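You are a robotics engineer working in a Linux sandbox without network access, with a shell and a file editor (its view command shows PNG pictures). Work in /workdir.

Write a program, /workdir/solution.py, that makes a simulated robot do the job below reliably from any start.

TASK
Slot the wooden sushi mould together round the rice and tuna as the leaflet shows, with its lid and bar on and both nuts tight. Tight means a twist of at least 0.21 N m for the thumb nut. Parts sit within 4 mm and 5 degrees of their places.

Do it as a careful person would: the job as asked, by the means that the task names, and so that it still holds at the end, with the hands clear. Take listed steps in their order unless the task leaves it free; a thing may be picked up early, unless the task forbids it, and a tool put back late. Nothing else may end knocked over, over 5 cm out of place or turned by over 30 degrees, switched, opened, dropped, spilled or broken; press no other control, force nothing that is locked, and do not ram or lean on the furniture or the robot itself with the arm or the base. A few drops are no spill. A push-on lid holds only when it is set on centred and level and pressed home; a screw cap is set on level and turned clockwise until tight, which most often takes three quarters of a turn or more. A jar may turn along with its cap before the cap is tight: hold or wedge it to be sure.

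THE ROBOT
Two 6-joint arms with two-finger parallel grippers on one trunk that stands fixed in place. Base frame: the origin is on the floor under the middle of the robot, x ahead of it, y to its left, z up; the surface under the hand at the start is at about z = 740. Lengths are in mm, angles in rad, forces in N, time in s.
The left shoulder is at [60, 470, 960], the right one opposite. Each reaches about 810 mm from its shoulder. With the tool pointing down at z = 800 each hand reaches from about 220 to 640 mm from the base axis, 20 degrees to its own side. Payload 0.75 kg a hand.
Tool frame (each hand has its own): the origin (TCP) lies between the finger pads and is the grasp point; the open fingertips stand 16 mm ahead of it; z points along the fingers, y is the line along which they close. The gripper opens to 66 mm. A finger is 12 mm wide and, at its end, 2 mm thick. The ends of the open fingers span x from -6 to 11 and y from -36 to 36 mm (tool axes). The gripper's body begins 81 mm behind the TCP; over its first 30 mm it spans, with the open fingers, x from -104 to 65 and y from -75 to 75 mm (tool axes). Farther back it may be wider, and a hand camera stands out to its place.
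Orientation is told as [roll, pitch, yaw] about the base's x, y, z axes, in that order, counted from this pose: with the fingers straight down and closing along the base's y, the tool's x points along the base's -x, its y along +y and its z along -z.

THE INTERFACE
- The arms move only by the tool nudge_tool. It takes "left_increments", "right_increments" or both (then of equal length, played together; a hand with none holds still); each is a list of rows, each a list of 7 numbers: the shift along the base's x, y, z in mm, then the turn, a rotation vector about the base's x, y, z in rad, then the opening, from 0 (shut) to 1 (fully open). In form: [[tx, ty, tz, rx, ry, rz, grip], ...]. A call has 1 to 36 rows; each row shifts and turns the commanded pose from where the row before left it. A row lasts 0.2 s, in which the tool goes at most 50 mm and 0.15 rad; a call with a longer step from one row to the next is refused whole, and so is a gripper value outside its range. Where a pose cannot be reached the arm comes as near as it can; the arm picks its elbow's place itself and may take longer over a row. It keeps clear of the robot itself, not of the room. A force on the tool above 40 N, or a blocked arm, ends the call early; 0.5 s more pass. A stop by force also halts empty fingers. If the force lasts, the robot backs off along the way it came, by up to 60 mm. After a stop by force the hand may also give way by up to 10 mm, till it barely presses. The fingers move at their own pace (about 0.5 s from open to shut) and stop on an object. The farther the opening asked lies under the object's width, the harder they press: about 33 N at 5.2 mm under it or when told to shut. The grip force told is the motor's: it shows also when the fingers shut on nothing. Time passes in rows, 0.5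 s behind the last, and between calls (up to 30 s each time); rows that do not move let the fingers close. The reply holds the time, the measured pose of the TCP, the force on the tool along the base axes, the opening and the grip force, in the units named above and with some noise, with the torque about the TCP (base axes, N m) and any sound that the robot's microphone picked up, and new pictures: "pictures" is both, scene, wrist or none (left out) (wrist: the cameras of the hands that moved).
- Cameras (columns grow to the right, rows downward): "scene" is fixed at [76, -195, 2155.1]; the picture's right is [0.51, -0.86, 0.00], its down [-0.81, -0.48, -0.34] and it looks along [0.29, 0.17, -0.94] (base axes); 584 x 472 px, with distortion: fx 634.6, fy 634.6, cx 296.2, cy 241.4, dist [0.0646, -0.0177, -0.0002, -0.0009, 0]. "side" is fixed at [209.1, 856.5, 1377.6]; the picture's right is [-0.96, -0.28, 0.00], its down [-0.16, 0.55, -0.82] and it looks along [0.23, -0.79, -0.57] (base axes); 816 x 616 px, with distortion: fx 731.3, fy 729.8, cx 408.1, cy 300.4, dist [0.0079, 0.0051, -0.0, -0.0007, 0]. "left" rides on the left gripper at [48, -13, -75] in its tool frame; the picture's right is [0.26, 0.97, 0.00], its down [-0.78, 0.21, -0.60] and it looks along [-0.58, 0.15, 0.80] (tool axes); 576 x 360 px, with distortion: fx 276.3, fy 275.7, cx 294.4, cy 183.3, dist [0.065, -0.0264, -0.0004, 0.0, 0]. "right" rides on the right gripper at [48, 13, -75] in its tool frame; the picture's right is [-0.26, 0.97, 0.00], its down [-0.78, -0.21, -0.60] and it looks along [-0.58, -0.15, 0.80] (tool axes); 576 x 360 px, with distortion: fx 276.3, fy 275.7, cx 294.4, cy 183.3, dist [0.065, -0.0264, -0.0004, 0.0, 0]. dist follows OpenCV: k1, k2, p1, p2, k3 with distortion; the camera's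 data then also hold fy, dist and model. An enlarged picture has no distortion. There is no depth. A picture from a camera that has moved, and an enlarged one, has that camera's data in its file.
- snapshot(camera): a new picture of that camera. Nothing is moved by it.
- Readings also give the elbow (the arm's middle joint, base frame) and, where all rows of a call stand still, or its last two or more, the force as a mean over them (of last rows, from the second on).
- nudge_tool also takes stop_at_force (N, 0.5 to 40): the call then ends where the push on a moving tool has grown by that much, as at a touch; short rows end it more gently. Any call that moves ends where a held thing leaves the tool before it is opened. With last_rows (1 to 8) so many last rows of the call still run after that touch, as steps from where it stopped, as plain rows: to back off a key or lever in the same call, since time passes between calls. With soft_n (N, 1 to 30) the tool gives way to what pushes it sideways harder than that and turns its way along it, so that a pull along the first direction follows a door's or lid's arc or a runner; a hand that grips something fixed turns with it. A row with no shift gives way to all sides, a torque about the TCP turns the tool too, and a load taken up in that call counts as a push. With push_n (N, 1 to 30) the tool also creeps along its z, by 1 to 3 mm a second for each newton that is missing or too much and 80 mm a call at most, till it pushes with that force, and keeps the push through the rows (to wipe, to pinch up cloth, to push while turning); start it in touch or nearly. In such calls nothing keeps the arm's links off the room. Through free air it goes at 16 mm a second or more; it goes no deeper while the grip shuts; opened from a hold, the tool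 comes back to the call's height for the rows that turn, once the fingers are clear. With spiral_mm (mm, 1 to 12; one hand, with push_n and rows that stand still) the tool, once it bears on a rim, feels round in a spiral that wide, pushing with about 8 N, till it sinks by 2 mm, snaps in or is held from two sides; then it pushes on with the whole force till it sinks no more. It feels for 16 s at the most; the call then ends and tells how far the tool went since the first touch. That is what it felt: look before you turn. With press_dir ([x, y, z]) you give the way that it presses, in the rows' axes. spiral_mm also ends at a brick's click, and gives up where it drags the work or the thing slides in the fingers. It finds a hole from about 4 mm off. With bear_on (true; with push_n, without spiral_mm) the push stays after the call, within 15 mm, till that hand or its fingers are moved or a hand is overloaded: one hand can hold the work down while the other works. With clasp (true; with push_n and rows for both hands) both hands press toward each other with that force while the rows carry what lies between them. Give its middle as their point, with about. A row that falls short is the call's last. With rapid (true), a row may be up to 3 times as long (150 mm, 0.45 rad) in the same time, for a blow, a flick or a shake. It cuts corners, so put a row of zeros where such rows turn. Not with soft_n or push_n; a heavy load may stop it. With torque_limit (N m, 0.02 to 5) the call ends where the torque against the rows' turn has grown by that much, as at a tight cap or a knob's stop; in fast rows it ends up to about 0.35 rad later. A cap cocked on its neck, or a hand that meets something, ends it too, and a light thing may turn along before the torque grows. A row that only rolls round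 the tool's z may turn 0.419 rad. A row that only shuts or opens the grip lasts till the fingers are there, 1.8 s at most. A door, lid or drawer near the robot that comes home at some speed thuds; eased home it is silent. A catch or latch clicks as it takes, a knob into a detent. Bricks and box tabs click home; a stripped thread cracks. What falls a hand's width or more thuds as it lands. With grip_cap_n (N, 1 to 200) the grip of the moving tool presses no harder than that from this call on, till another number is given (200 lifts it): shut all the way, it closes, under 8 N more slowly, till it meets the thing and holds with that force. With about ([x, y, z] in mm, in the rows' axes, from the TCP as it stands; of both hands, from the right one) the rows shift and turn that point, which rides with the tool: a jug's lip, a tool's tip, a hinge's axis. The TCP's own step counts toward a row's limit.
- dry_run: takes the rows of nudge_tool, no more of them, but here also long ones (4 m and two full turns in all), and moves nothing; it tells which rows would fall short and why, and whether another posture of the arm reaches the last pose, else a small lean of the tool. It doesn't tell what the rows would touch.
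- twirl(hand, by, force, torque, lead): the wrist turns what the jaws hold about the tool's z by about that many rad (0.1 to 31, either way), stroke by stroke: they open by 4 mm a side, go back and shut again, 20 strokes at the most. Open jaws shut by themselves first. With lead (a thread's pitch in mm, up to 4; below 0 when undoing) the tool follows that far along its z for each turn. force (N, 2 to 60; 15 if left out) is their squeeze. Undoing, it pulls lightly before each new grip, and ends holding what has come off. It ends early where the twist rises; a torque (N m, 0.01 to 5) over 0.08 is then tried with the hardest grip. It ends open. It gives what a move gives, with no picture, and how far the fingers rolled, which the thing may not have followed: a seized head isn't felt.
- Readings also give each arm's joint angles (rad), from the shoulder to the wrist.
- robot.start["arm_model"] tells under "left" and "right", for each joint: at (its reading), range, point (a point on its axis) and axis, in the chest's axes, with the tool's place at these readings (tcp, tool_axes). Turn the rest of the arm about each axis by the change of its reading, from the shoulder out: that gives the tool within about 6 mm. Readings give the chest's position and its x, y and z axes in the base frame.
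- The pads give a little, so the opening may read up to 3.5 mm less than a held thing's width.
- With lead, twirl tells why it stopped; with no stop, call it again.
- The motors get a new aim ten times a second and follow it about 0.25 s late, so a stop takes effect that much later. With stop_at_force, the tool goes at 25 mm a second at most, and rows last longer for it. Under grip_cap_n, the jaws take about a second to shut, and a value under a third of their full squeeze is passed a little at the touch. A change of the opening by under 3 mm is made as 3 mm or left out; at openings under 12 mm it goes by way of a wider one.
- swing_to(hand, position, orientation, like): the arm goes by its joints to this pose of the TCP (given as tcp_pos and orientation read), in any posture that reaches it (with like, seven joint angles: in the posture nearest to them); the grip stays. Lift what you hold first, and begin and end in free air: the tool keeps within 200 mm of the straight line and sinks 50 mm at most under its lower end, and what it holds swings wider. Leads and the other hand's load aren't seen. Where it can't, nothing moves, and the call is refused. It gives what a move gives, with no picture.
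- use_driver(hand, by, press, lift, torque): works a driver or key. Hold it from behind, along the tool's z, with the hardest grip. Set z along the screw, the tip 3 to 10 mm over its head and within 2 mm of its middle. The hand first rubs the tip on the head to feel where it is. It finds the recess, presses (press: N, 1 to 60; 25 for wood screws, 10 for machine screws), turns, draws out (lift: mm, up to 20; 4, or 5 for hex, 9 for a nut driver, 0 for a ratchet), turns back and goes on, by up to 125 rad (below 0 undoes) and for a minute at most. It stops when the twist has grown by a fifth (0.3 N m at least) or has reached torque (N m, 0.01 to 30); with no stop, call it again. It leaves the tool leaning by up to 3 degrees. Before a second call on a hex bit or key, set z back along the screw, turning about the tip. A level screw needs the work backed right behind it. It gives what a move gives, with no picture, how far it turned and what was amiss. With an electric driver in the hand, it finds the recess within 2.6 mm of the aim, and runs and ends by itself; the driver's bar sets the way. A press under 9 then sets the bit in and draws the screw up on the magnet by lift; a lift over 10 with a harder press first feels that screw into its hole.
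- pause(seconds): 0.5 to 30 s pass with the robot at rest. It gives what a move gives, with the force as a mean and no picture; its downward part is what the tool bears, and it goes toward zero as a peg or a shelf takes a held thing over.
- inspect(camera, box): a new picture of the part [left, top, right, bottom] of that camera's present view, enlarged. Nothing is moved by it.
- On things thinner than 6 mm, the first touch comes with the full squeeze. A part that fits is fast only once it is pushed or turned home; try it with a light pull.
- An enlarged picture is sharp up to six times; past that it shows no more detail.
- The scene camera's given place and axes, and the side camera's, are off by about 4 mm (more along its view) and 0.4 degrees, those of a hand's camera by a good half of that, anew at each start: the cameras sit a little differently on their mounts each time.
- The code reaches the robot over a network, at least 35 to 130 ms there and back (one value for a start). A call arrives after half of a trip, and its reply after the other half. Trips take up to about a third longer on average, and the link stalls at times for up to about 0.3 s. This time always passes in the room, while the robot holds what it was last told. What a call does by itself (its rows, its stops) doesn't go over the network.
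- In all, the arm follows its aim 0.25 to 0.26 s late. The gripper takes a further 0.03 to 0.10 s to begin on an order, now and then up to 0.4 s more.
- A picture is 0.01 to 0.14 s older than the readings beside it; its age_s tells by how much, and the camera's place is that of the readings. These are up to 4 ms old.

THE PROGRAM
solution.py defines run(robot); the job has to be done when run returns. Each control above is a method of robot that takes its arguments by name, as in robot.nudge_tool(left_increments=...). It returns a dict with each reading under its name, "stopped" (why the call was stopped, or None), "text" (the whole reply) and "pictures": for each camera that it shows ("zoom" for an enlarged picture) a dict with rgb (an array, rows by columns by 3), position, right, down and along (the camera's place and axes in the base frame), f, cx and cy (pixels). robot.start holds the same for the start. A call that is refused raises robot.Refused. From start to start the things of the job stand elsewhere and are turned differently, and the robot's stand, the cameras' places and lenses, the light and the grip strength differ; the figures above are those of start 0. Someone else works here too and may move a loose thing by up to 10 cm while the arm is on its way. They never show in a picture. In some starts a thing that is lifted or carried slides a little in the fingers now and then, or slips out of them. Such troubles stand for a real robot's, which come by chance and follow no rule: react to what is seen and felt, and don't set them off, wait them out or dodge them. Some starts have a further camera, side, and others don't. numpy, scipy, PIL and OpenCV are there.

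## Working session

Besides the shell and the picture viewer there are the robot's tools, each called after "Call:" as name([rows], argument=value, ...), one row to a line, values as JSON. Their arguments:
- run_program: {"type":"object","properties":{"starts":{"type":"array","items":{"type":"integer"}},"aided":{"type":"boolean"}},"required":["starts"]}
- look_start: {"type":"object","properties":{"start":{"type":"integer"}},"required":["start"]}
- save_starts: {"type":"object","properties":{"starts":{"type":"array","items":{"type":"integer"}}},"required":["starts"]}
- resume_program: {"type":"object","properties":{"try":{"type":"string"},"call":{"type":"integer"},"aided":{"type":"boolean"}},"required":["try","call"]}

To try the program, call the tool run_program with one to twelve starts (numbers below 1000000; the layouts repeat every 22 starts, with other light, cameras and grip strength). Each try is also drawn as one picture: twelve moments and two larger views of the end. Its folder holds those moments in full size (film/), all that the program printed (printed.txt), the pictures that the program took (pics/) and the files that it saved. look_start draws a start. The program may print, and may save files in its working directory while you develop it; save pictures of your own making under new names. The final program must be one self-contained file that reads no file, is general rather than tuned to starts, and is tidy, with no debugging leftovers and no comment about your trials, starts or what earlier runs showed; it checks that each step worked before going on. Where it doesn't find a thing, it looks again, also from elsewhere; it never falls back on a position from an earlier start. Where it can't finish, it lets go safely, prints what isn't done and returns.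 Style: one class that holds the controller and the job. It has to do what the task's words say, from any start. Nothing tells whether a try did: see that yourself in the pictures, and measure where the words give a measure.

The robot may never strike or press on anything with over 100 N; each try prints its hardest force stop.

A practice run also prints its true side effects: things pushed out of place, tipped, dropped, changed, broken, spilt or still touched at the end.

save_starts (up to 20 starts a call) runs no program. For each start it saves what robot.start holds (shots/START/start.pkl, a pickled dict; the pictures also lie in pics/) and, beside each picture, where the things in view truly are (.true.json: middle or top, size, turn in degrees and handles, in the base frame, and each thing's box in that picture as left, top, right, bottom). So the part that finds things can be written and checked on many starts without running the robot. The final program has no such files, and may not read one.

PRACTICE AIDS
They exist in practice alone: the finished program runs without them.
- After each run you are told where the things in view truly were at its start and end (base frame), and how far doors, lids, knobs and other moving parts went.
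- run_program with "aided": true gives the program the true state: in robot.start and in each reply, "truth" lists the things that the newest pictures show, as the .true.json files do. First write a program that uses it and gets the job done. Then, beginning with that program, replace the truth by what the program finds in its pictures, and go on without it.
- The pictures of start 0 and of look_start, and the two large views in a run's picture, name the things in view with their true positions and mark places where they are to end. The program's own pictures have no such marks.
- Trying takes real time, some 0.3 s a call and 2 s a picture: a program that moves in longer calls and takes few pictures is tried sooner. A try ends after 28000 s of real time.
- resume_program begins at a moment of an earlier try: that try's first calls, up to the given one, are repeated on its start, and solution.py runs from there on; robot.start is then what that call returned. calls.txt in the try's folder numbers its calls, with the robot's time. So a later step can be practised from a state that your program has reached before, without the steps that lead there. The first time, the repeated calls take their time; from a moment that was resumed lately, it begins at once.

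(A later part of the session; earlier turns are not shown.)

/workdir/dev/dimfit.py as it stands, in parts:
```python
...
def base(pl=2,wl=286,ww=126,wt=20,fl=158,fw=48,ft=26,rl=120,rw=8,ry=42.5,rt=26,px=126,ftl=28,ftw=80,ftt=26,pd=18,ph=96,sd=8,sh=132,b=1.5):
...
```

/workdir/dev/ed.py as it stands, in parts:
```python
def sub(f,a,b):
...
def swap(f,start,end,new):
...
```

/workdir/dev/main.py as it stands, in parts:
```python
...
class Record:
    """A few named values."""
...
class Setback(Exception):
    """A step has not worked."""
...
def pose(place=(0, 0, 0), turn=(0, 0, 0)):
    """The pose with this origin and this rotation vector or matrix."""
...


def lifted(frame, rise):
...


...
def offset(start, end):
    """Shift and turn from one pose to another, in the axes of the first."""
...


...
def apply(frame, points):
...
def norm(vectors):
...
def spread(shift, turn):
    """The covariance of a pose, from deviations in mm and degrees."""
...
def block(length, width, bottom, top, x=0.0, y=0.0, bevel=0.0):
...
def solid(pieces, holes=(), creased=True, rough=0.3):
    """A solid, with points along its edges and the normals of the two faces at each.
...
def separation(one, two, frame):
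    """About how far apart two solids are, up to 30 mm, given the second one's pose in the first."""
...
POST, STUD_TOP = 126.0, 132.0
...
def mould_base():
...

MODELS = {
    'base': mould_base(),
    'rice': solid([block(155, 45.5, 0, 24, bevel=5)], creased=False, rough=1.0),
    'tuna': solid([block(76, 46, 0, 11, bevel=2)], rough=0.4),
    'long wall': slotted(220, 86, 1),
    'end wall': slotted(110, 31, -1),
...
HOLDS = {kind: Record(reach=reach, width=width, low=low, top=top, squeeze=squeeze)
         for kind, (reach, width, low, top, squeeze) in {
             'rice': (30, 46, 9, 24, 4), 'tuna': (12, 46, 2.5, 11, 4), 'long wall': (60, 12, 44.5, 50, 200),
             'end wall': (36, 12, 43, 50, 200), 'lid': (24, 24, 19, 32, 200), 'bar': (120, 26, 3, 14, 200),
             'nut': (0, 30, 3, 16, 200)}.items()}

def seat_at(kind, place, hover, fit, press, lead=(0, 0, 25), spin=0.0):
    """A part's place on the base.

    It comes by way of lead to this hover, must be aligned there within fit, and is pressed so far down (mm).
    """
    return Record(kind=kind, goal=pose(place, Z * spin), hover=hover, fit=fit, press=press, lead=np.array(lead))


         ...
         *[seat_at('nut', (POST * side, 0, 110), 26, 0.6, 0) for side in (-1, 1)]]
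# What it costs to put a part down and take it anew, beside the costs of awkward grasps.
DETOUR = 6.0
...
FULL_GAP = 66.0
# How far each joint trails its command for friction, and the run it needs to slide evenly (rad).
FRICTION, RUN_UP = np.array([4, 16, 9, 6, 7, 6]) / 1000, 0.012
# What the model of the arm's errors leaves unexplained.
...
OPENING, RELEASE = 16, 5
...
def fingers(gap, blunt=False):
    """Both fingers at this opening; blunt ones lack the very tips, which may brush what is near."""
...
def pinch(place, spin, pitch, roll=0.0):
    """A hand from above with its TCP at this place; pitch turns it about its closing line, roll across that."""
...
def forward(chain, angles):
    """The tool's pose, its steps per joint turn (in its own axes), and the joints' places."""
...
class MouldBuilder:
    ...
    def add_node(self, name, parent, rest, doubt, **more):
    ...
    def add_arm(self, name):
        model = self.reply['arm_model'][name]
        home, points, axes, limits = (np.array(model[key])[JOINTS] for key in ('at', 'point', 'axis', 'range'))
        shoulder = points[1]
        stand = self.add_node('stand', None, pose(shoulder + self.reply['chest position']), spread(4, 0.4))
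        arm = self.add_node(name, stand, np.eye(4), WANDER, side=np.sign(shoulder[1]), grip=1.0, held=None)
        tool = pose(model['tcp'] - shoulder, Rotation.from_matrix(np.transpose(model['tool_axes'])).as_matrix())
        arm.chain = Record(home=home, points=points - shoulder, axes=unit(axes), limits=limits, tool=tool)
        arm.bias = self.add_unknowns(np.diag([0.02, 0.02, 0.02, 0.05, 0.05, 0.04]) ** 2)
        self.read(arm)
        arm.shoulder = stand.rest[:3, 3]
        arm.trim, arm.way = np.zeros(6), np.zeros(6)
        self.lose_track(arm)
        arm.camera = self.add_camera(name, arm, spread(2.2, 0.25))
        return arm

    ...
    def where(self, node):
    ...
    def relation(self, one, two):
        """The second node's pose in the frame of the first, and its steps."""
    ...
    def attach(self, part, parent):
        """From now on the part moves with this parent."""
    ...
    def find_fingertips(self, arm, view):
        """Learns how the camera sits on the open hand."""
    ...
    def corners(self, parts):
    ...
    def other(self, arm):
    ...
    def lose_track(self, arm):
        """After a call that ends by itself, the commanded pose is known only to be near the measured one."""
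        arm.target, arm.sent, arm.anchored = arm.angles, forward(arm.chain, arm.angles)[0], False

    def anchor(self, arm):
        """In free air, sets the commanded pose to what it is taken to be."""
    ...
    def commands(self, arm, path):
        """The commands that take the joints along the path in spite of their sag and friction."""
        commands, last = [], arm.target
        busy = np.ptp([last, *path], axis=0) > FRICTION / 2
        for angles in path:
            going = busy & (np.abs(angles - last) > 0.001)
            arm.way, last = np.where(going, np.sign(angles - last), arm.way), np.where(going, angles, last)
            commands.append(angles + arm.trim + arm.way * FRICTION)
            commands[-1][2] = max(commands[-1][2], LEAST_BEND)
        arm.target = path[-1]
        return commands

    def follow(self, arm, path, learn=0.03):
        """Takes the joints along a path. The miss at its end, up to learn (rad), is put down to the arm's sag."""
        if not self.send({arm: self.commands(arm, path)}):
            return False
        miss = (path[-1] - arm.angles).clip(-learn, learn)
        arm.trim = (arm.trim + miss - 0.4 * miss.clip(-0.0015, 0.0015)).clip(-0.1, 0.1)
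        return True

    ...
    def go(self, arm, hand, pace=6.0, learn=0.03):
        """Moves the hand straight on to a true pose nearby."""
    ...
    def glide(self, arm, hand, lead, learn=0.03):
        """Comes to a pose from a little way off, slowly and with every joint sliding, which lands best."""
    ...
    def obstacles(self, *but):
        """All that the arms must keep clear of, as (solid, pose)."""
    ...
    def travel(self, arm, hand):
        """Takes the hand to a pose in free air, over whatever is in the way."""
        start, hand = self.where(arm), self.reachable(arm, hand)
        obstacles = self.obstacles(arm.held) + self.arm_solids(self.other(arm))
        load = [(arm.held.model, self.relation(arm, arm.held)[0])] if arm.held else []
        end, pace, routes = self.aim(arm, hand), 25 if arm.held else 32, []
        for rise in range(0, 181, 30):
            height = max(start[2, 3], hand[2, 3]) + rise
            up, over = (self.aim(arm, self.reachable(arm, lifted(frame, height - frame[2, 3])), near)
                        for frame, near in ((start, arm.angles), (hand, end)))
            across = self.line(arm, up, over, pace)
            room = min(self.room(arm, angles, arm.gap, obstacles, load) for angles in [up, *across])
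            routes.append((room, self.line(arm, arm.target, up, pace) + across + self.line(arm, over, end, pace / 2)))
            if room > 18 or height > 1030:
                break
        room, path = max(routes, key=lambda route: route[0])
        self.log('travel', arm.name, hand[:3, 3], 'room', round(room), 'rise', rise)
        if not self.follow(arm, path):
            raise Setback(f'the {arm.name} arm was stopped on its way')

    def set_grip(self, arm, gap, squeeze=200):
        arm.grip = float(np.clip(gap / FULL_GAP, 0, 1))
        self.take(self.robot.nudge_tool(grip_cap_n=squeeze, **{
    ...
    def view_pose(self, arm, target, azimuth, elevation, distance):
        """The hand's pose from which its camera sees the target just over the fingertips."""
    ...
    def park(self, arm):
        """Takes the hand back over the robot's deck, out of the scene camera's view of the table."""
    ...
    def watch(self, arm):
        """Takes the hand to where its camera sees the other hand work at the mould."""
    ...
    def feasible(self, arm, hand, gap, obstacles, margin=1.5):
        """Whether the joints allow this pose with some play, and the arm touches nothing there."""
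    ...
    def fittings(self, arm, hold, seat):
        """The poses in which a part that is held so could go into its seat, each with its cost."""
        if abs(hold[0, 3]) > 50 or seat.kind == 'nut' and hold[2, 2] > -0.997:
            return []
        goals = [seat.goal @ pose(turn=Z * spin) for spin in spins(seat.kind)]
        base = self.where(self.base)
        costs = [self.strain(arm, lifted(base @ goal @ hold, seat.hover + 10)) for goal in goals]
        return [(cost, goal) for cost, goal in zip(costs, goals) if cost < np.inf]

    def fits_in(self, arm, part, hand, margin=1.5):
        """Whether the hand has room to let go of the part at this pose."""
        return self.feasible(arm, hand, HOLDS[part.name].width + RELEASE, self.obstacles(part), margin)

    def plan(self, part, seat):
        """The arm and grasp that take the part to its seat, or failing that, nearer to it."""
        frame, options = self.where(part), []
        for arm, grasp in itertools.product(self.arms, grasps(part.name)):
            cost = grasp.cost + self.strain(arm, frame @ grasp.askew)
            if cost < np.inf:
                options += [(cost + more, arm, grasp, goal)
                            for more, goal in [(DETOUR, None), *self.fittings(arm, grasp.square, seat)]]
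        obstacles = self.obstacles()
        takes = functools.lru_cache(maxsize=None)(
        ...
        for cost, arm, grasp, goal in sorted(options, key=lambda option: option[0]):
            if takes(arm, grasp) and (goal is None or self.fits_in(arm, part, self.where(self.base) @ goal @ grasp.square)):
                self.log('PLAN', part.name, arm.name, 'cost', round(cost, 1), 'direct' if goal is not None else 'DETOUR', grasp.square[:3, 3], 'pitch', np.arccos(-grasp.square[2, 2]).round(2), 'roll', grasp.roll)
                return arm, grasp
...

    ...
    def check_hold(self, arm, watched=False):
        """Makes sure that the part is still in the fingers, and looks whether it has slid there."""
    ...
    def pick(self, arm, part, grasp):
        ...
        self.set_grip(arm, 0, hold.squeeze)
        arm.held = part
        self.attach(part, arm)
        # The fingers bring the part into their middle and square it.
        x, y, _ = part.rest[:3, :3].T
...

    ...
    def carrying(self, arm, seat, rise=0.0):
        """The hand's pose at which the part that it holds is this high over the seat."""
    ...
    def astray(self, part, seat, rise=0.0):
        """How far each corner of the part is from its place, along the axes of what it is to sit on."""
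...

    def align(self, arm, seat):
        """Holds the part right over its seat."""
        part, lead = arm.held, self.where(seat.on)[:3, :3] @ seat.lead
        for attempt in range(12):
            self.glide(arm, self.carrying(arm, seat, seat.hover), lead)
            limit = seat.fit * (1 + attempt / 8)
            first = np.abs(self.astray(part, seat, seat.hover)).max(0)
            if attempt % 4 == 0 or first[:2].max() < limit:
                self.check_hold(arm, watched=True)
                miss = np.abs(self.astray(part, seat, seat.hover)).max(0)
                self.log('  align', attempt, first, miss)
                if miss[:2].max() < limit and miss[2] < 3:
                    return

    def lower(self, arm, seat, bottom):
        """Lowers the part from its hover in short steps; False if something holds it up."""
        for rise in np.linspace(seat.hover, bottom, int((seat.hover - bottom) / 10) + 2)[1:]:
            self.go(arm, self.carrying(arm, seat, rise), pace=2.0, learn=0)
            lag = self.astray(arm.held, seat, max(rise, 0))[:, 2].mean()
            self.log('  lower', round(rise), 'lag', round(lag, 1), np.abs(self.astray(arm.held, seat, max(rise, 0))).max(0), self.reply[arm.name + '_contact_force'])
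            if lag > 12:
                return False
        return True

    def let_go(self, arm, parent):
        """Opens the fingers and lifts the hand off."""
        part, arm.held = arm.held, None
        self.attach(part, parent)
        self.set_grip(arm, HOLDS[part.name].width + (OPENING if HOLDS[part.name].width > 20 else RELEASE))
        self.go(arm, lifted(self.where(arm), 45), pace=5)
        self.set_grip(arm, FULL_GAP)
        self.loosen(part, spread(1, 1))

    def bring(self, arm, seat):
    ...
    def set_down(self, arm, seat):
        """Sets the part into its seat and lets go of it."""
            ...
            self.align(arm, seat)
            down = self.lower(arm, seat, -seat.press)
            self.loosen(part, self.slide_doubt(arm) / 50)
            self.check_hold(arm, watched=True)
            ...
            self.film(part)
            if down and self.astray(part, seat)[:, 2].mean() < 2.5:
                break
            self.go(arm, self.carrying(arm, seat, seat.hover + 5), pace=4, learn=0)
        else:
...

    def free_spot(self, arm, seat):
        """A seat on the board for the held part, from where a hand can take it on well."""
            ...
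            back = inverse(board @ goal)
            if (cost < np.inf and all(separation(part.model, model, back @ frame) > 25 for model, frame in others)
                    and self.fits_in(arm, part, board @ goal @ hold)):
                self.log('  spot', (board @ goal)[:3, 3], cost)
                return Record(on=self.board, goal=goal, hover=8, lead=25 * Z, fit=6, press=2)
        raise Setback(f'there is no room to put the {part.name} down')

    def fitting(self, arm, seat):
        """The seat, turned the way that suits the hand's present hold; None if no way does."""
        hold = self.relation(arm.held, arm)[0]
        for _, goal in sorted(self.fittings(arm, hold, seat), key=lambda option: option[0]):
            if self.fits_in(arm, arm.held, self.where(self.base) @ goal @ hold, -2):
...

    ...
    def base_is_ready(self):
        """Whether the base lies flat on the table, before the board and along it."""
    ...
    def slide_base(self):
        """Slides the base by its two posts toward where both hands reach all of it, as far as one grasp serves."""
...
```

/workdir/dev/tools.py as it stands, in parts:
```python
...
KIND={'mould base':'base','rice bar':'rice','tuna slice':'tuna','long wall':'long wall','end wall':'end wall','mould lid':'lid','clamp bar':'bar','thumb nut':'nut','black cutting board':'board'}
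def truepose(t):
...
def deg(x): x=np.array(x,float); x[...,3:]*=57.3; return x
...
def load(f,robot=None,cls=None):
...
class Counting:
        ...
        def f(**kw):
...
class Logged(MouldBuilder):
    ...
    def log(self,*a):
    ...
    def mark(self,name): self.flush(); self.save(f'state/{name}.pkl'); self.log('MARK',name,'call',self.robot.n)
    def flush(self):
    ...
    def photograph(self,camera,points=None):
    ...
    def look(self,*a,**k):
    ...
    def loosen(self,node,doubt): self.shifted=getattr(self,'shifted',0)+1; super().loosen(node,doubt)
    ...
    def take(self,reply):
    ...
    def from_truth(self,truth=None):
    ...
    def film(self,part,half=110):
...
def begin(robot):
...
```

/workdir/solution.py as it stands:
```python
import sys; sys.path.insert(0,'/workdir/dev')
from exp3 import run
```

```bash
cd /workdir; cat dev/tools.py dev/exp2.py dev/ed.py dev/build.py dev/v.py dev/seg.sh; cat dev/exp3.py; ls runs
```

```text
import sys; sys.path.insert(0,'/workdir/dev')
from main import *
import main
from mont import mont
import pickle,time,os,io,traceback
np.set_printoptions(precision=1,suppress=True,linewidth=200)
KIND={'mould base':'base','rice bar':'rice','tuna slice':'tuna','long wall':'long wall','end wall':'end wall','mould lid':'lid','clamp bar':'bar','thumb nut':'nut','black cutting board':'board'}
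def truepose(t):
    k=KIND[t['name']]; yaw=np.radians(t['yaw'])
    if k=='board' and np.sin(yaw)>0: yaw+=np.pi
    T=pose(t['centre'],[0,0,yaw])@pose(-MODELS[k].middle)
    if k=='board': T[2,3]=740
    return T
def dots(im,px,cols,k):
    for u,c in zip((px+.5)*k-.5,cols):
        if abs(u).max()<1e4: cv2.circle(im,(int(u[0]*16),int(u[1]*16)),int(11*k),c,-1,cv2.LINE_AA,4)
def canvas(v,k=1.5): return cv2.resize(v.rgb[:,:,::-1],None,fx=k,fy=k,interpolation=cv2.INTER_CUBIC)
def drawfit(im,v,edges,fit,k=1.5):
    dots(im,np.concatenate([project(v,apply(f,e[:,:3])) for f,e in zip(fit.frames,edges)]),[(0,255,0) if f>.35 else (255,0,255) for f in fit.found],k)
def deg(x): x=np.array(x,float); x[...,3:]*=57.3; return x
SHARED={**{('m',k):v for k,v in MODELS.items()},**{('s',i):v for i,v in enumerate(SEATS)}}
class P(pickle.Pickler):
    ids={id(v):k for k,v in SHARED.items()}
    def persistent_id(self,o): return self.ids.get(id(o))
class U(pickle.Unpickler):
    def persistent_load(self,k): return SHARED[tuple(k)]
def load(f,robot=None,cls=None):
    d,extra=U(open(f,'rb')).load(); b=(cls or Logged).__new__(cls or Logged); vars(b).update(d); b.robot=robot; b.im=None
    for p in b.parts: p.model=MODELS[p.name]
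    return b,extra
class Counting:
    def __init__(s,r): s.r=r; s.n=0; s.start=r.start; s.Refused=r.Refused
    def __getattr__(s,k):
        if k=='truth': return None
        def f(**kw):
            s.n+=1; r=getattr(s.r,k)(**kw)
            if r.get('truth'): s.truth=r['truth']
            return r
        return f
class Logged(MouldBuilder):
    n=0; im=None; quiet=False
    def log(self,*a):
        if self.quiet: return
        with open('log.txt','a') as f: print(f"[{self.reply.get('time',0):.0f}]",*[round(x,2) if isinstance(x,float) else x for x in a],file=f)
    def save(self,f,extra=None):
        os.makedirs(os.path.dirname(f),exist_ok=True)
        d={k:v for k,v in vars(self).items() if k not in('robot','im')}; d['reply']={k:v for k,v in self.reply.items() if k!='pictures'}
        P(open(f,'wb')).dump((d,extra))
    def mark(self,name): self.flush(); self.save(f'state/{name}.pkl'); self.log('MARK',name,'call',self.robot.n)
    def flush(self):
        if self.im is not None:
            os.makedirs('fit',exist_ok=True); cv2.imwrite(f'fit/{self.n:03d}_{self.cam}.jpg',self.im); self.im=None; self.log('    pic',self.n,self.cam,*self.txt)
    def photograph(self,camera,points=None):
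        self.flush(); v=super().photograph(camera,points); self.n+=1; self.im=canvas(v); self.cam=camera.name; self.txt=[]
        self.save(f'look/{self.n:03d}.pkl',(camera.name,{k:x for k,x in vars(v).items() if k!='image'})); return v
    def note(self,view,camera,parts,frames,edges,fit):
        if self.im is None: return
        drawfit(self.im,view,edges,fit); self.txt+=[f'{p.name[:3]}{s*100:.0f}/{len(e)}' for p,s,e in zip(parts,fit.support,edges)]+['|']
    def look(self,*a,**k):
        r=super().look(*a,**k); self.flush(); return r
    def reconsider(self,view,camera,part,doubt):
        T=self.where(part); self.shifted=0; r=super().reconsider(view,camera,part,doubt)
        if self.shifted>1: self.log('  SHIFTED',camera.name,part.name,deg(offset(T,self.where(part))))
        return r
    def loosen(self,node,doubt): self.shifted=getattr(self,'shifted',0)+1; super().loosen(node,doubt)
    def sight(self,camera,part,*a,**k):
        r=super().sight(camera,part,*a,**k); self.txt+=[self.versus(part)]; self.flush(); return r
    def versus(self,part):
        T=getattr(self.robot,'truth',None) or []; B=[t for t in T if t['name']=='mould base']; c=apply(self.where(part),part.model.middle)
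        P=sorted([t for t in T if KIND.get(t['name'])==part.name],key=lambda t:norm(c-t['centre']))
        if not P: return ''
        if B and part is not self.base: self.gauge=apply(self.where(self.base),self.base.model.middle)-B[0]['centre']
        return f"ERR{c-P[0]['centre']-getattr(self,'gauge',0)} yaw {np.degrees(wrap(heading(self.where(part)[:,0])-np.radians(P[0]['yaw']),np.pi)):.1f} tilt {np.degrees(np.arccos(min(1,self.where(part)[2,2]))):.1f}/{P[0]['tilt']}"
    def take(self,reply):
        super().take(reply); t=reply['text']
        if reply['stopped'] or 'out of reach' in t: self.log('STOP',t[:400].replace('\n',' / '))
        for k in reply:
            if 'sound' in k or 'heard' in k: self.log('SOUND',reply[k])
    def from_truth(self,truth=None):
        for t in truth or self.robot.start['truth']:
            if t['name'] in KIND: self.add_part(KIND[t['name']],truepose(t),spread(1.5,(t['tilt']+.5,t['tilt']+.5,.6)))
        self.base=self.kind('base')[0]; self.board=self.kind('board')[0]; self.clips=[(p.model,self.where(p)) for p in self.parts if 'wall' in p.name]
    def kind(self,k): return [p for p in self.parts if p.name==k]
    def film(self,part,half=110):
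        if not getattr(self,'side',None): return
        v=self.side; p=apply(inverse(v.frame),apply(self.where(part),part.model.middle)); u=project(v,p); h=half*v.f/p[2]
        box=np.clip([u[0]-h*1.32,u[1]-h,u[0]+h*1.32,u[1]+h],0,np.r_[v.size,v.size])
        try: im=self.robot.inspect(camera='side',box=[int(x) for x in box])['pictures']['zoom']['rgb']
        except Exception: return
        os.makedirs('side',exist_ok=True); cv2.imwrite(f"side/{self.reply['time']:04.0f}.jpg",im[:,:,::-1])
def begin(robot):
    b=Logged(Counting(robot))
    if 'side' in robot.start['pictures']: b.side=make_view(robot.start['pictures']['side']); b.side.image=b.side.rgb=None
    return b
def lookview(extra):
    v=extra[1]; return make_view(dict(rgb=v['rgb'],right=v['frame'][:3,0],down=v['frame'][:3,1],along=v['frame'][:3,2],position=v['frame'][:3,3],f=v['f'],cx=v['centre'][0],cy=v['centre'][1]))
def why(b,arm,hand,gap,obstacles):
    q=b.aim(arm,hand); names={id(v):k for k,v in MODELS.items()}; names.update({id(DECK):'deck',id(DESK):'desk'})
    S=b.arm_solids(arm,q,fingers(round(gap),True))[:3]
    r=min((separation(m,o,inverse(f)@g)-4*(n!='fing'),n,names.get(id(o),'arm')) for n,(m,f) in zip(('fing','body','link'),S) for o,g in obstacles)
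    return q.round(2).tolist(),round(r[0],1),r[1:]
from tools import *
def calibrate(b):
    for arm in b.arms: b.park(arm)
    b.look(b.scene); b.look(b.scene,[b.board])
    for arm in b.arms:
        b.find_fingertips(arm,b.photograph(arm.camera)); b.flush()
        for az,t in((2.0,apply(b.where(b.base),[0,0,20])),(2.9,[450,arm.side*250,760]),(1.0,[400,arm.side*150,760])):
            b.travel(arm,b.view_pose(arm,np.array(t),arm.side*az,1.0,360)); b.look(arm.camera)
        b.log(arm.name,b.state[arm.bias]*57.3,deg(b.state[arm.parent.slot]),deg(b.state[arm.camera.slot]),'trim',arm.trim*1e3)
        b.travel(arm,pinch((350,arm.side*400,980),0,0))
def face_base(b):
    if b.where(b.base)[1,0]<0:
        T=pose(turn=Z*np.pi); n=b.add_node('base',b.base,T,spread(.01,.01),model=b.base.model); b.attach(n,None); b.parts[b.parts.index(b.base)]=n; b.base=n
def recover(b):
    for arm in b.arms:
        if arm.held:
            if arm.gap>HOLDS[arm.held.name].width-6: b.set_down(arm,b.free_spot(arm,SEATS[0]))
            else: b.attach(arm.held,None); arm.held=None
    for arm in b.arms: b.set_grip(arm,66 if arm.gap<8 else arm.gap+6); b.go(arm,lifted(b.where(arm),60)); b.park(arm)
    b.photograph(b.scene); T=[t for t in b.robot.truth if t['name'] in KIND]
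    for kind in MODELS:
        P=b.kind(kind); Q=[t for t in T if KIND[t['name']]==kind]; d=lambda p,t:norm(apply(b.where(p),p.model.middle)-t['centre'])
        while P and Q:
            p,t=min(itertools.product(P,Q),key=lambda x:d(*x)); P.remove(p); Q.remove(t)
            if d(p,t)>10:
                b.log('MOVED',kind,apply(b.where(p),p.model.middle),t['centre'],t['yaw'],t['tilt'])
                if t['tilt']>35: raise RuntimeError('fallen '+kind)
                p.parent=None; p.rest=truepose(t); b.state[p.slot]=0; b.doubt[p.slot]=0; b.doubt[:,p.slot]=0; b.loosen(p,spread(4,(t['tilt']+.5,t['tilt']+.5,1))); p.goal=None
    b.look(b.scene,[b.board])
def nut(b,arm,s):
    part=arm.held; b.bring(arm,s); b.align(arm,s); b.mark('nuthover'); b.film(part,50)
    b.lower(arm,s,14); b.check_hold(arm,True); b.film(part,50); b.mark('nutdown')
    for k in range(3):
        r=b.robot.twirl(hand=arm.name,by=6.3,torque=0.25,lead=1.25); b.take(r); b.log('TWIRL',r['text'].replace('\n',' / ')[:700])
        b.photograph(b.other(arm).camera,b.corners([part])); b.log([(t['centre'],t['yaw'],t['tilt']) for t in b.robot.truth if t['name']=='thumb nut'],b.relation(b.base,arm)[0][:3,3]); b.film(part,50)
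    raise RuntimeError('nut done')
def install(b,seat):
    for _ in range(3):
        part=min([p for p in b.kind(seat.kind) if not p.goal],key=lambda p:norm(b.where(p)[:3,3]-(b.where(b.base)@seat.goal)[:3,3]))
        arm,grasp=b.plan(part,seat); b.watch(b.other(arm)); b.pick(arm,part,grasp); s=b.fitting(arm,seat)
        if s and seat.kind=='nut': part.goal=seat; nut(b,arm,s); return
        b.set_down(arm,s or b.free_spot(arm,seat))
        if s: part.goal=seat; return
def tries(b,f):
    for _ in range(4):
        try: return f()
        except Setback as e: b.log('SETBACK',e); recover(b)
    raise RuntimeError('gave up')
def slide(b):
    for _ in range(4):
        if not b.base_is_ready(): b.slide_base()
def run(robot):
    b=begin(robot); b.from_truth()
    try:
        calibrate(b); b.mark('calibrated'); tries(b,lambda:slide(b))
        face_base(b); b.log('base',deg(offset(np.eye(4),b.relation(b.board,b.base)[0]))); b.mark('slid')
        for i,seat in enumerate(SEATS): tries(b,lambda:install(b,seat)); b.mark(f'seat{i}')
    except Exception: b.log(traceback.format_exc()); print(traceback.format_exc()[-60:])
    b.flush()
def sub(f,a,b):
    f='/workdir/dev/'+f; s=open(f).read(); assert s.count(a)==1,(f,s.count(a),a); open(f,'w').write(s.replace(a,b))
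def swap(f,start,end,new):
    f='/workdir/dev/'+f; s=open(f).read(); a=s.index(start); b=s.index(end,a+1) if end else len(s); open(f,'w').write(s[:a]+new+s[b:])
A='src/a_geometry.py';B='src/b_vision.py';C='src/c_models.py';D='src/d_estimate.py';M='src/e_motion.py';H='src/f_handle.py';J='src/g_job.py'
import glob,sys
open('/workdir/dev/main.py','w').write(''.join(open(f).read() for f in sorted(glob.glob('/workdir/dev/src/*.py'))))
import sys; sys.path.insert(0,'/workdir/dev')
from tools import *
# v.py RUN cols width n1 n2 ... [c:l,t,r,b fractions]
run=sys.argv[1]; ims=[];L=[]; crop=None
for a in sys.argv[4:]:
    if a.startswith('c:'): crop=[float(x) for x in a[2:].split(',')]; continue
    if a.startswith('r'): b,e=load(f'/workdir/runs/{run}/look/{int(a[1:]):03d}.pkl'); im=cv2.resize(e[1]['rgb'][:,:,::-1],None,fx=1.5,fy=1.5,interpolation=cv2.INTER_CUBIC)
    elif a.startswith('s'):
        import glob; f=min(glob.glob(f'/workdir/runs/{run}/side/*.jpg'),key=lambda f:abs(int(f[-8:-4])-int(a[1:]))); im=cv2.imread(f)
    else:
        import glob; im=cv2.imread(glob.glob(f'/workdir/runs/{run}/fit/{int(a):03d}_*')[0])
    if crop: h,w=im.shape[:2]; im=im[int(crop[1]*h):int(crop[3]*h),int(crop[0]*w):int(crop[2]*w)]
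    ims.append(im); L.append(a)
mont(ims,int(sys.argv[2]),int(sys.argv[3]),labels=L)
#!/bin/bash
# seg.sh RUN t0 t1 [grep -v pattern]
awk -v a=$2 -v b=$3 '{t=substr($1,2)+0} t>=a&&t<=b' /workdir/runs/$1/log.txt | grep -Ev "${4:-zzzz}" | sed -E -e 's/  +/ /g' -e 's/pic ([0-9]+) ([a-z]+) .*\| (.*)\| (.*)\| ERR/p\1 \2 \3\4 ERR/' -e 's/STOP time.*stopped/STOP/' | cut -c1-${5:-130}
from tools import *
def run(robot):
    b=begin(robot); out=[]; R=np.random.default_rng(1)
    for arm in b.arms: b.anchor(arm)
    b.park(b.left); arm=b.right
    for name,H in (('far',pose((276,60,892))@pose(turn=X*0.5)@pose(turn=Z*np.pi/2)@pose(turn=DOWN)),('near',pinch((276,-110,892),np.pi/2,0))):
        b.travel(arm,lifted(H,40)); q=b.aim(arm,H)
        def rec(*tag): out.append((name,*tag,arm.target.copy(),arm.angles.copy(),solve(arm.chain,arm.sent,arm.angles),arm.way.copy(),arm.trim.copy(),(forward(arm.chain,arm.angles)[0]-forward(arm.chain,arm.target)[0])[:3,3]))
        for k in range(16):
            w=R.choice([-1,1],6); b.follow(arm,[q-w*.03]*2+list(np.linspace(q-w*.03,q,9)),0.03*(k==0)); rec('band',0)
        for k in range(2): b.glide(arm,H,25*Z)
        for k in range(1,9): b.go(arm,lifted(H,-5*k),pace=2.5,learn=0); rec('saw',k)
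        for k in range(4):
            for pace in (2,6):
                e=R.uniform(-10,10); L=R.uniform(15,40)
                b.go(arm,lifted(H,e+L),pace=12,learn=0); rec('up',pace); b.go(arm,lifted(H,e),pace=pace,learn=0); rec('pace',pace)
        for k in range(6): b.glide(arm,lifted(H,R.uniform(-10,10))@pose(R.uniform(-2,2,3)),25*Z,learn=0); rec('pace',0)
    pickle.dump(out,open('out.pkl','wb'))
003_start0
004_start0
005_start0
006_start7
007_start11
007_start21
007_start5
007_start6
008_start7
009_start7
010_start7
011_start7
012_start0
012_start11
012_start5
012_start7
013_start5
014_start5
015_start0
015_start11
015_start5
015_start7
016_start7
016_start9
017_start0
017_start10
017_start11
017_start3
017_start4
017_start5
017_start7
017_start8
018_start3
018_start5
019_start3
020_start3
020_start5
021_start3
022_start3
022_start5
022_start9
```

View /workdir/start0/pics/000_side.png

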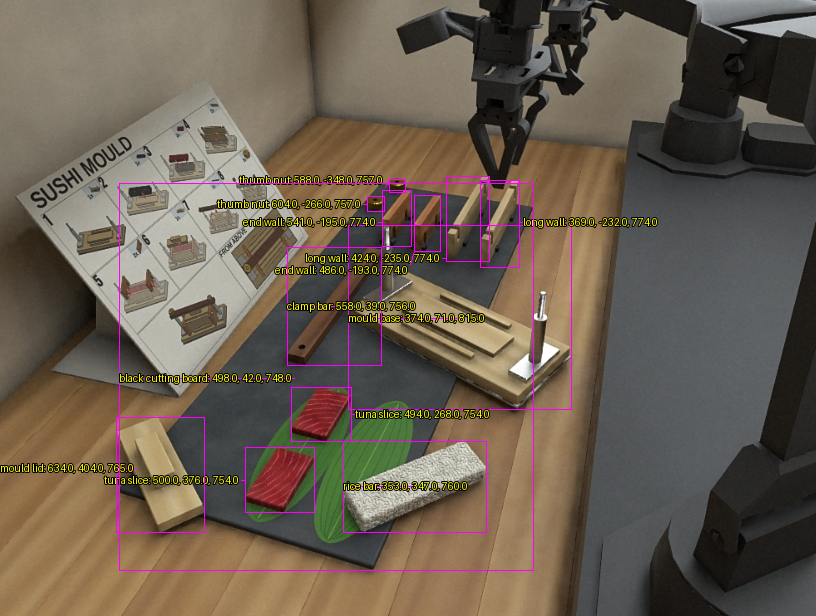

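View /workdir/start0/pics/000_scene.png

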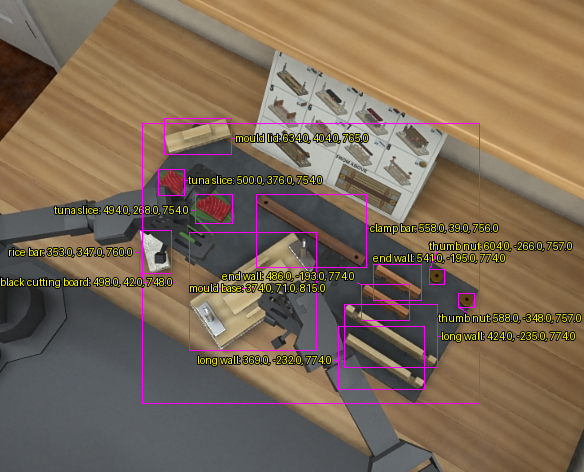

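```bash
cd /workdir/dev; cat > /tmp/e1.py <<'EOF'
import sys; sys.path.insert(0,'/workdir/dev')
from ed import *
sub(C,"""MODELS = {
    'base': mould_base(),
    'rice': solid([block(155, 45.5, 0, 24, bevel=5)], creased=False, rough=1.0),
    'tuna': solid([block(76, 46, 0, 11, bevel=2)], rough=0.4),
""","""def food(width):
    return {'rice': solid([block(155, width - 0.5, 0, 24, bevel=5)], creased=False, rough=1.0),
            'tuna': solid([block(76, width, 0, 11, bevel=2)], rough=0.4)}


SQUEEZED = food(44.4)
MODELS = {
    'base': mould_base(),
    **food(46),
""")
sub(C,"'long wall': (60, 12, 44.5, 50, 200),","'long wall': (60, 12, 39, 50, 200),")
sub(C,"'end wall': (36, 12, 43, 50, 200)","'end wall': (36, 12, 35, 50, 200)")
swap(C,"def seat_at(","# What it costs to put",'''
def seat_at(kind, place, hover, fit, lead=(0, 0, 25), spin=0.0, floor=0.0):
    """A part's place on the base.

    It comes by way of lead to this hover and must be aligned there within fit. The fingertips stay above the floor.
    """
    return Record(kind=kind, goal=pose(place, Z * spin), hover=hover, fit=fit, lead=np.array(lead), floor=floor)


# The leaflet's steps, in their order.
SEATS = [seat_at('rice', (0, 0, 28), 4, 1.0),
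         *[seat_at('tuna', (38.8 * side, 0, 52), 4, 1.0, (8 * side, 0, 25)) for side in (1, -1)],
         *[seat_at('long wall', (0, 31 * side, 20), 12, 0.8, (0, 12 * side, 40), floor=63.5) for side in (1, -1)],
         *[seat_at('end wall', (86 * side, 0, 20), 54, 0.8, spin=np.pi / 2, floor=63.5) for side in (-1, 1)],
         seat_at('lid', (0, 0, 63), 11, 0.8),
         seat_at('bar', (0, 0, 96), 40, 0.6),
         *[seat_at('nut', (POST * side, 0, 110), 26, 0.6) for side in (-1, 1)]]
''')
sub(C,"""# How far each joint trails its command for friction, and the run it needs to slide evenly (rad).
FRICTION, RUN_UP = np.array([4, 16, 9, 6, 7, 6]) / 1000, 0.012""","""# How far each joint trails its command for friction and for the arm's weight, and the run it needs to slide evenly (rad).
FRICTION, SAG, RUN_UP = np.array([2.3, 14, 7.3, 2.7, 3.8, 2.2]) / 1000, np.array([0, 20, 7.5, 0, 1, 0]) / 1000, 0.012""")
sub(D,"arm.trim, arm.way = np.zeros(6), np.zeros(6)","arm.trim, arm.way = -SAG, np.zeros(6)")
sub(M,"""        for angles in path:
            going""","""        arm.way = arm.way * busy
        for angles in path:
            going""")
sub(M,"miss - 0.4 * miss.clip(-0.0015, 0.0015)","miss - 0.55 * miss.clip(-0.004, 0.004)")
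sub(M,"""            raise Setback(f'the {arm.name} arm was stopped on its way')
""","""            raise Setback(f'the {arm.name} arm was stopped on its way')
        if not arm.anchored:
            self.anchor(arm)
""")
sub(M,"arm.target, arm.sent, arm.anchored = arm.angles, forward(arm.chain, arm.angles)[0], False","arm.target, arm.sent, arm.anchored = arm.angles, forward(arm.chain, arm.angles)[0], False")
sub(H,"""        arm.held = part
        self.attach(part, arm)
""","""        arm.held, part.model = part, SQUEEZED.get(part.name, part.model)
        self.attach(part, arm)
""")
sub(H,"""        part, arm.held = arm.held, None
        self.attach(part, parent)
""","""        part, arm.held = arm.held, None
        part.model = MODELS[part.name]
        self.attach(part, parent)
""")
sub(H,"""    def fits_in(self, arm, part, hand, margin=1.5):
        \"\"\"Whether the hand has room to let go of the part at this pose.\"\"\"
        return self.feasible(arm, hand, HOLDS[part.name].width + RELEASE, self.obstacles(part), margin)
""","""    def drop(self, seat, hold):
        \"\"\"From how high a part that is held so must be let go, for the fingertips to stay above the seat's floor.\"\"\"
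        return max(seat.floor - apply(seat.goal @ hold, fingers(12).probes)[:, 2].min(), 0)

    def fits_in(self, arm, part, seat, hold, margin=1.5):
        \"\"\"Whether the hand has room to let go of the part at this seat.\"\"\"
        hand = self.where(seat.on) @ lifted(seat.goal, self.drop(seat, hold)) @ hold
        return self.feasible(arm, hand, HOLDS[part.name].width + RELEASE, self.obstacles(part), margin)
""")
sub(H,"""        \"\"\"The poses in which a part that is held so could go into its seat, each with its cost.\"\"\"""","""        \"\"\"The seat in each of the turns in which a part that is held so could go into it, with a cost.\"\"\"""")
sub(H,"return [(cost, goal) for cost, goal in zip(costs, goals) if cost < np.inf]","""return [(cost, Record(**{**vars(seat), 'on': self.base, 'goal': goal}))
                for cost, goal in zip(costs, goals) if cost < np.inf]""")
sub(H,"(goal is None or self.fits_in(arm, part, self.where(self.base) @ goal @ grasp.square))","(goal is None or self.fits_in(arm, part, goal, grasp.square))")
sub(H,"""            if (cost < np.inf and all(separation(part.model, model, back @ frame) > 25 for model, frame in others)
                    and self.fits_in(arm, part, board @ goal @ hold)):
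                self.log('  spot', (board @ goal)[:3, 3], cost)
                return Record(on=self.board, goal=goal, hover=8, lead=25 * Z, fit=6, press=2)
""","""            spot = Record(on=self.board, goal=goal, hover=8, lead=25 * Z, fit=6, floor=0)
            if (cost < np.inf and all(separation(part.model, model, back @ frame) > 25 for model, frame in others)
                    and self.fits_in(arm, part, spot, hold)):
                self.log('  spot', (board @ goal)[:3, 3], cost)
                return spot
""")
swap(H,"        for _, goal in sorted(self.fittings(arm, hold, seat)","    # ---","""        for _, turned in sorted(self.fittings(arm, hold, seat), key=lambda option: option[0]):
            if self.fits_in(arm, arm.held, turned, hold, -2):
                return turned
        return None

""")
swap(H,"    def align(","    def let_go(",'''    def align(self, arm, seat):
        """Holds the part right over its seat."""
        part, lead = arm.held, self.where(seat.on)[:3, :3] @ seat.lead
        for attempt in range(12):
            if not self.glide(arm, self.carrying(arm, seat, seat.hover), lead, learn=0.008 if attempt else 0.02):
                raise Setback(f'the {part.name} has met something over its place')
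            limit = seat.fit * (1 + attempt / 8)
            first = np.abs(self.astray(part, seat, seat.hover)).max(0)
            if attempt % 4 == 0 or first[:2].max() < limit:
                self.check_hold(arm, watched=True)
                miss = np.abs(self.astray(part, seat, seat.hover)).max(0)
                self.log('  align', attempt, first, miss)
                if miss[:2].max() < limit and miss[2] < 3:
                    return

    def lower(self, arm, seat, bottom):
        """Lowers the part from its hover in short steps, pressing a little where it lags; False if it is held up."""
        def lag(rise):
            return self.astray(arm.held, seat, rise)[:, 2].mean()

        for rise in np.linspace(seat.hover, bottom, int((seat.hover - bottom) / 8) + 2)[1:]:
            for press in (0, 4, 8):
                self.go(arm, self.carrying(arm, seat, rise - press), pace=2.0, learn=0)
                self.log('  lower', round(rise), press, 'lag', round(lag(rise), 1), self.astray(arm.held, seat, rise).mean(0), np.abs(self.astray(arm.held, seat, rise)).max(0), self.reply[arm.name + '_contact_force'])
                if lag(rise) < (2 if rise == bottom else 5):
                    break
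            else:
                return False
        return True

''')
sub(H,"""            down = self.lower(arm, seat, -seat.press)
""","""            bottom = self.drop(seat, self.relation(part, arm)[0])
            down = self.lower(arm, seat, bottom)
""")
sub(H,"""            if down and self.astray(part, seat)[:, 2].mean() < 2.5:
                break
""","""            if self.astray(part, seat, bottom)[:, 2].mean() < 2.5:
                break
""")
EOF
python /tmp/e1.py && python build.py && cat > exp2.py <<'EOF'
from tools import *
def calibrate(b):
    for arm in b.arms: b.anchor(arm)
    for arm in b.arms: b.park(arm)
    b.look(b.scene); b.look(b.scene,[b.board])
    for arm in b.arms:
        b.find_fingertips(arm,b.photograph(arm.camera)); b.flush()
        for az,t in ((2.0,apply(b.where(b.base),[0,0,20])),(2.9,[450,arm.side*250,760]),(1.0,[400,arm.side*150,760])):
            b.travel(arm,b.view_pose(arm,np.array(t),arm.side*az,1.0,360)); b.look(arm.camera)
        b.log(arm.name,b.state[arm.bias]*57.3,deg(b.state[arm.parent.slot]),deg(b.state[arm.camera.slot]),'trim',arm.trim*1e3)
        b.travel(arm,pinch((350,arm.side*400,980),0,0))
def face_base(b):
    if b.where(b.base)[1,0]<0:
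        T=pose(turn=Z*np.pi); n=b.add_node('base',b.base,T,spread(.01,.01),model=b.base.model); b.attach(n,None); b.parts[b.parts.index(b.base)]=n; b.base=n
def recover(b):
    for arm in b.arms:
        if arm.held:
            if arm.gap>HOLDS[arm.held.name].width-6: b.set_down(arm,b.free_spot(arm,SEATS[0]))
            else: b.attach(arm.held,None); arm.held.model=MODELS[arm.held.name]; arm.held=None
    for arm in b.arms: b.set_grip(arm,66 if arm.gap<8 else arm.gap+6); b.go(arm,lifted(b.where(arm),60)); b.park(arm)
    b.photograph(b.scene); T=[t for t in b.robot.truth if t['name'] in KIND]
    for kind in MODELS:
        P=b.kind(kind); Q=[t for t in T if KIND[t['name']]==kind]; d=lambda p,t:norm(apply(b.where(p),p.model.middle)-t['centre'])
        while P and Q:
            p,t=min(itertools.product(P,Q),key=lambda x:d(*x)); P.remove(p); Q.remove(t)
            if d(p,t)>10:
                b.log('MOVED',kind,apply(b.where(p),p.model.middle),t['centre'],t['yaw'],t['tilt'])
                if t['tilt']>35: raise RuntimeError('fallen '+kind)
                p.parent=None; p.rest=truepose(t); b.state[p.slot]=0; b.doubt[p.slot]=0; b.doubt[:,p.slot]=0; b.loosen(p,spread(4,(t['tilt']+.5,t['tilt']+.5,1))); p.goal=None
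    b.look(b.scene,[b.board])
def nut(b,arm,s):
    part=arm.held; b.bring(arm,s); b.align(arm,s); b.mark('nuthover'); b.film(part,50)
    def tell(): 
        b.photograph(b.other(arm).camera,b.corners([part])); B=[t for t in b.robot.truth if t['name']=='mould base']
        b.log('TRUE',[(np.array(t['centre'])-(B[0]['centre'] if B else 0),t['yaw'],t['tilt']) for t in b.robot.truth if t['name']=='thumb nut'],'hand',b.relation(b.base,arm)[0][:3,3]); b.film(part,50)
    b.lower(arm,s,14); b.check_hold(arm,True); tell(); b.mark('nutdown')
    for k in range(8):
        r=b.robot.twirl(hand=arm.name,by=6.3 if k<2 else 31,torque=0.25,lead=1.25); b.take(r); b.log('TWIRL',{k:v for k,v in r.items() if k not in robot0 and k!='truth'},r['text'].replace('\n',' / ')[-500:],r[arm.name+'_contact_force']); tell()
    raise RuntimeError('nut done')
def install(b,seat):
    for _ in range(3):
        part=min([p for p in b.kind(seat.kind) if not p.goal],key=lambda p:norm(b.where(p)[:3,3]-(b.where(b.base)@seat.goal)[:3,3]))
        arm,grasp=b.plan(part,seat); b.watch(b.other(arm)); b.pick(arm,part,grasp); s=b.fitting(arm,seat)
        if s and seat.kind=='nut': part.goal=seat; nut(b,arm,s); return
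        b.set_down(arm,s or b.free_spot(arm,seat))
        if s: part.goal=seat; return
def tries(b,f):
    for _ in range(4):
        try: return f()
        except Setback as e: b.log('SETBACK',e); recover(b)
    raise RuntimeError('gave up')
def slide(b):
    for _ in range(4):
        if not b.base_is_ready(): b.slide_base()
def run(robot):
    global robot0; robot0=robot.start
    b=begin(robot); b.from_truth(); start=int(os.getcwd().split('start')[-1])
    try:
        calibrate(b); b.mark('calibrated'); tries(b,lambda:slide(b))
        face_base(b); b.log('base',deg(offset(np.eye(4),b.relation(b.board,b.base)[0]))); b.mark('slid')
        for i,seat in enumerate(SEATS):
            if start in (6,12,13) and i<8: continue
            tries(b,lambda:install(b,seat)); b.mark(f'seat{i}')
    except Exception: b.log(traceback.format_exc()); print(traceback.format_exc()[-60:])
    b.flush()
EOF
sed -i "s/^SHARED=.*/SHARED={**{('m',k):v for k,v in MODELS.items()},**{('q',k):v for k,v in SQUEEZED.items()},**{('s',i):v for i,v in enumerate(SEATS)}}/; /for p in b.parts: p.model=MODELS\[p.name\]/d" tools.py
printf "import sys; sys.path.insert(0,'/workdir/dev')\nfrom exp2 import run\n" > ../solution.py
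python - <<'EOF'
import sys; sys.path.insert(0,'/workdir/dev')
from exp2 import *
import glob
print(sorted(glob.glob('/workdir/runs/017_start3/state/*')))
b,_=load('/workdir/runs/017_start3/state/seat2.pkl'); b.log=lambda *a:print(*a)
for p in b.parts: p.model=MODELS[p.name]
for i,seat in list(enumerate(SEATS))[3:]:
    for part in b.kind(seat.kind)[:1]:
        t=time.time(); arm,g=b.plan(part,seat); print(i,time.time()-t,b.drop(seat,g.square))
EOF
```

```text
['/workdir/runs/017_start3/state/calibrated.pkl', '/workdir/runs/017_start3/state/seat0.pkl', '/workdir/runs/017_start3/state/seat1.pkl', '/workdir/runs/017_start3/state/seat2.pkl', '/workdir/runs/017_start3/state/seat3.pkl', '/workdir/runs/017_start3/state/seat4.pkl', '/workdir/runs/017_start3/state/seat5.pkl', '/workdir/runs/017_start3/state/slid.pkl']
PLAN long wall right cost 0.0 direct [ 3.8  0.  54.7] pitch 0.0 roll 0
3 0.23326420783996582 4.5
PLAN long wall right cost 0.0 direct [ 3.8  0.  54.7] pitch 0.0 roll 0
4 0.1310429573059082 4.5
PLAN end wall right cost 0.5 direct [17.3  0.  49.6] pitch 0.3 roll 0
5 0.2359297275543213 9.227601033306705
PLAN end wall right cost 1.9 direct [19.3  0.  48.6] pitch 0.45 roll 0
6 0.12462687492370605 9.549827670556141
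PLAN lid left cost 0.1 direct [ 6.1  0.  34.3] pitch 0.15 roll 0
7 0.2042837142944336 0
PLAN bar left cost 2.8 direct [-40.3   0.   16.6] pitch 0.45 roll 0
8 0.11004781723022461 0
PLAN nut right cost 0.3 direct [ 0.   0.  18.7] pitch 0.0 roll 0
9 0.039140939712524414 0
PLAN nut right cost 6.1 DETOUR [-2.3  0.  18.9] pitch 0.15 roll 0
10 0.012284040451049805 0
```

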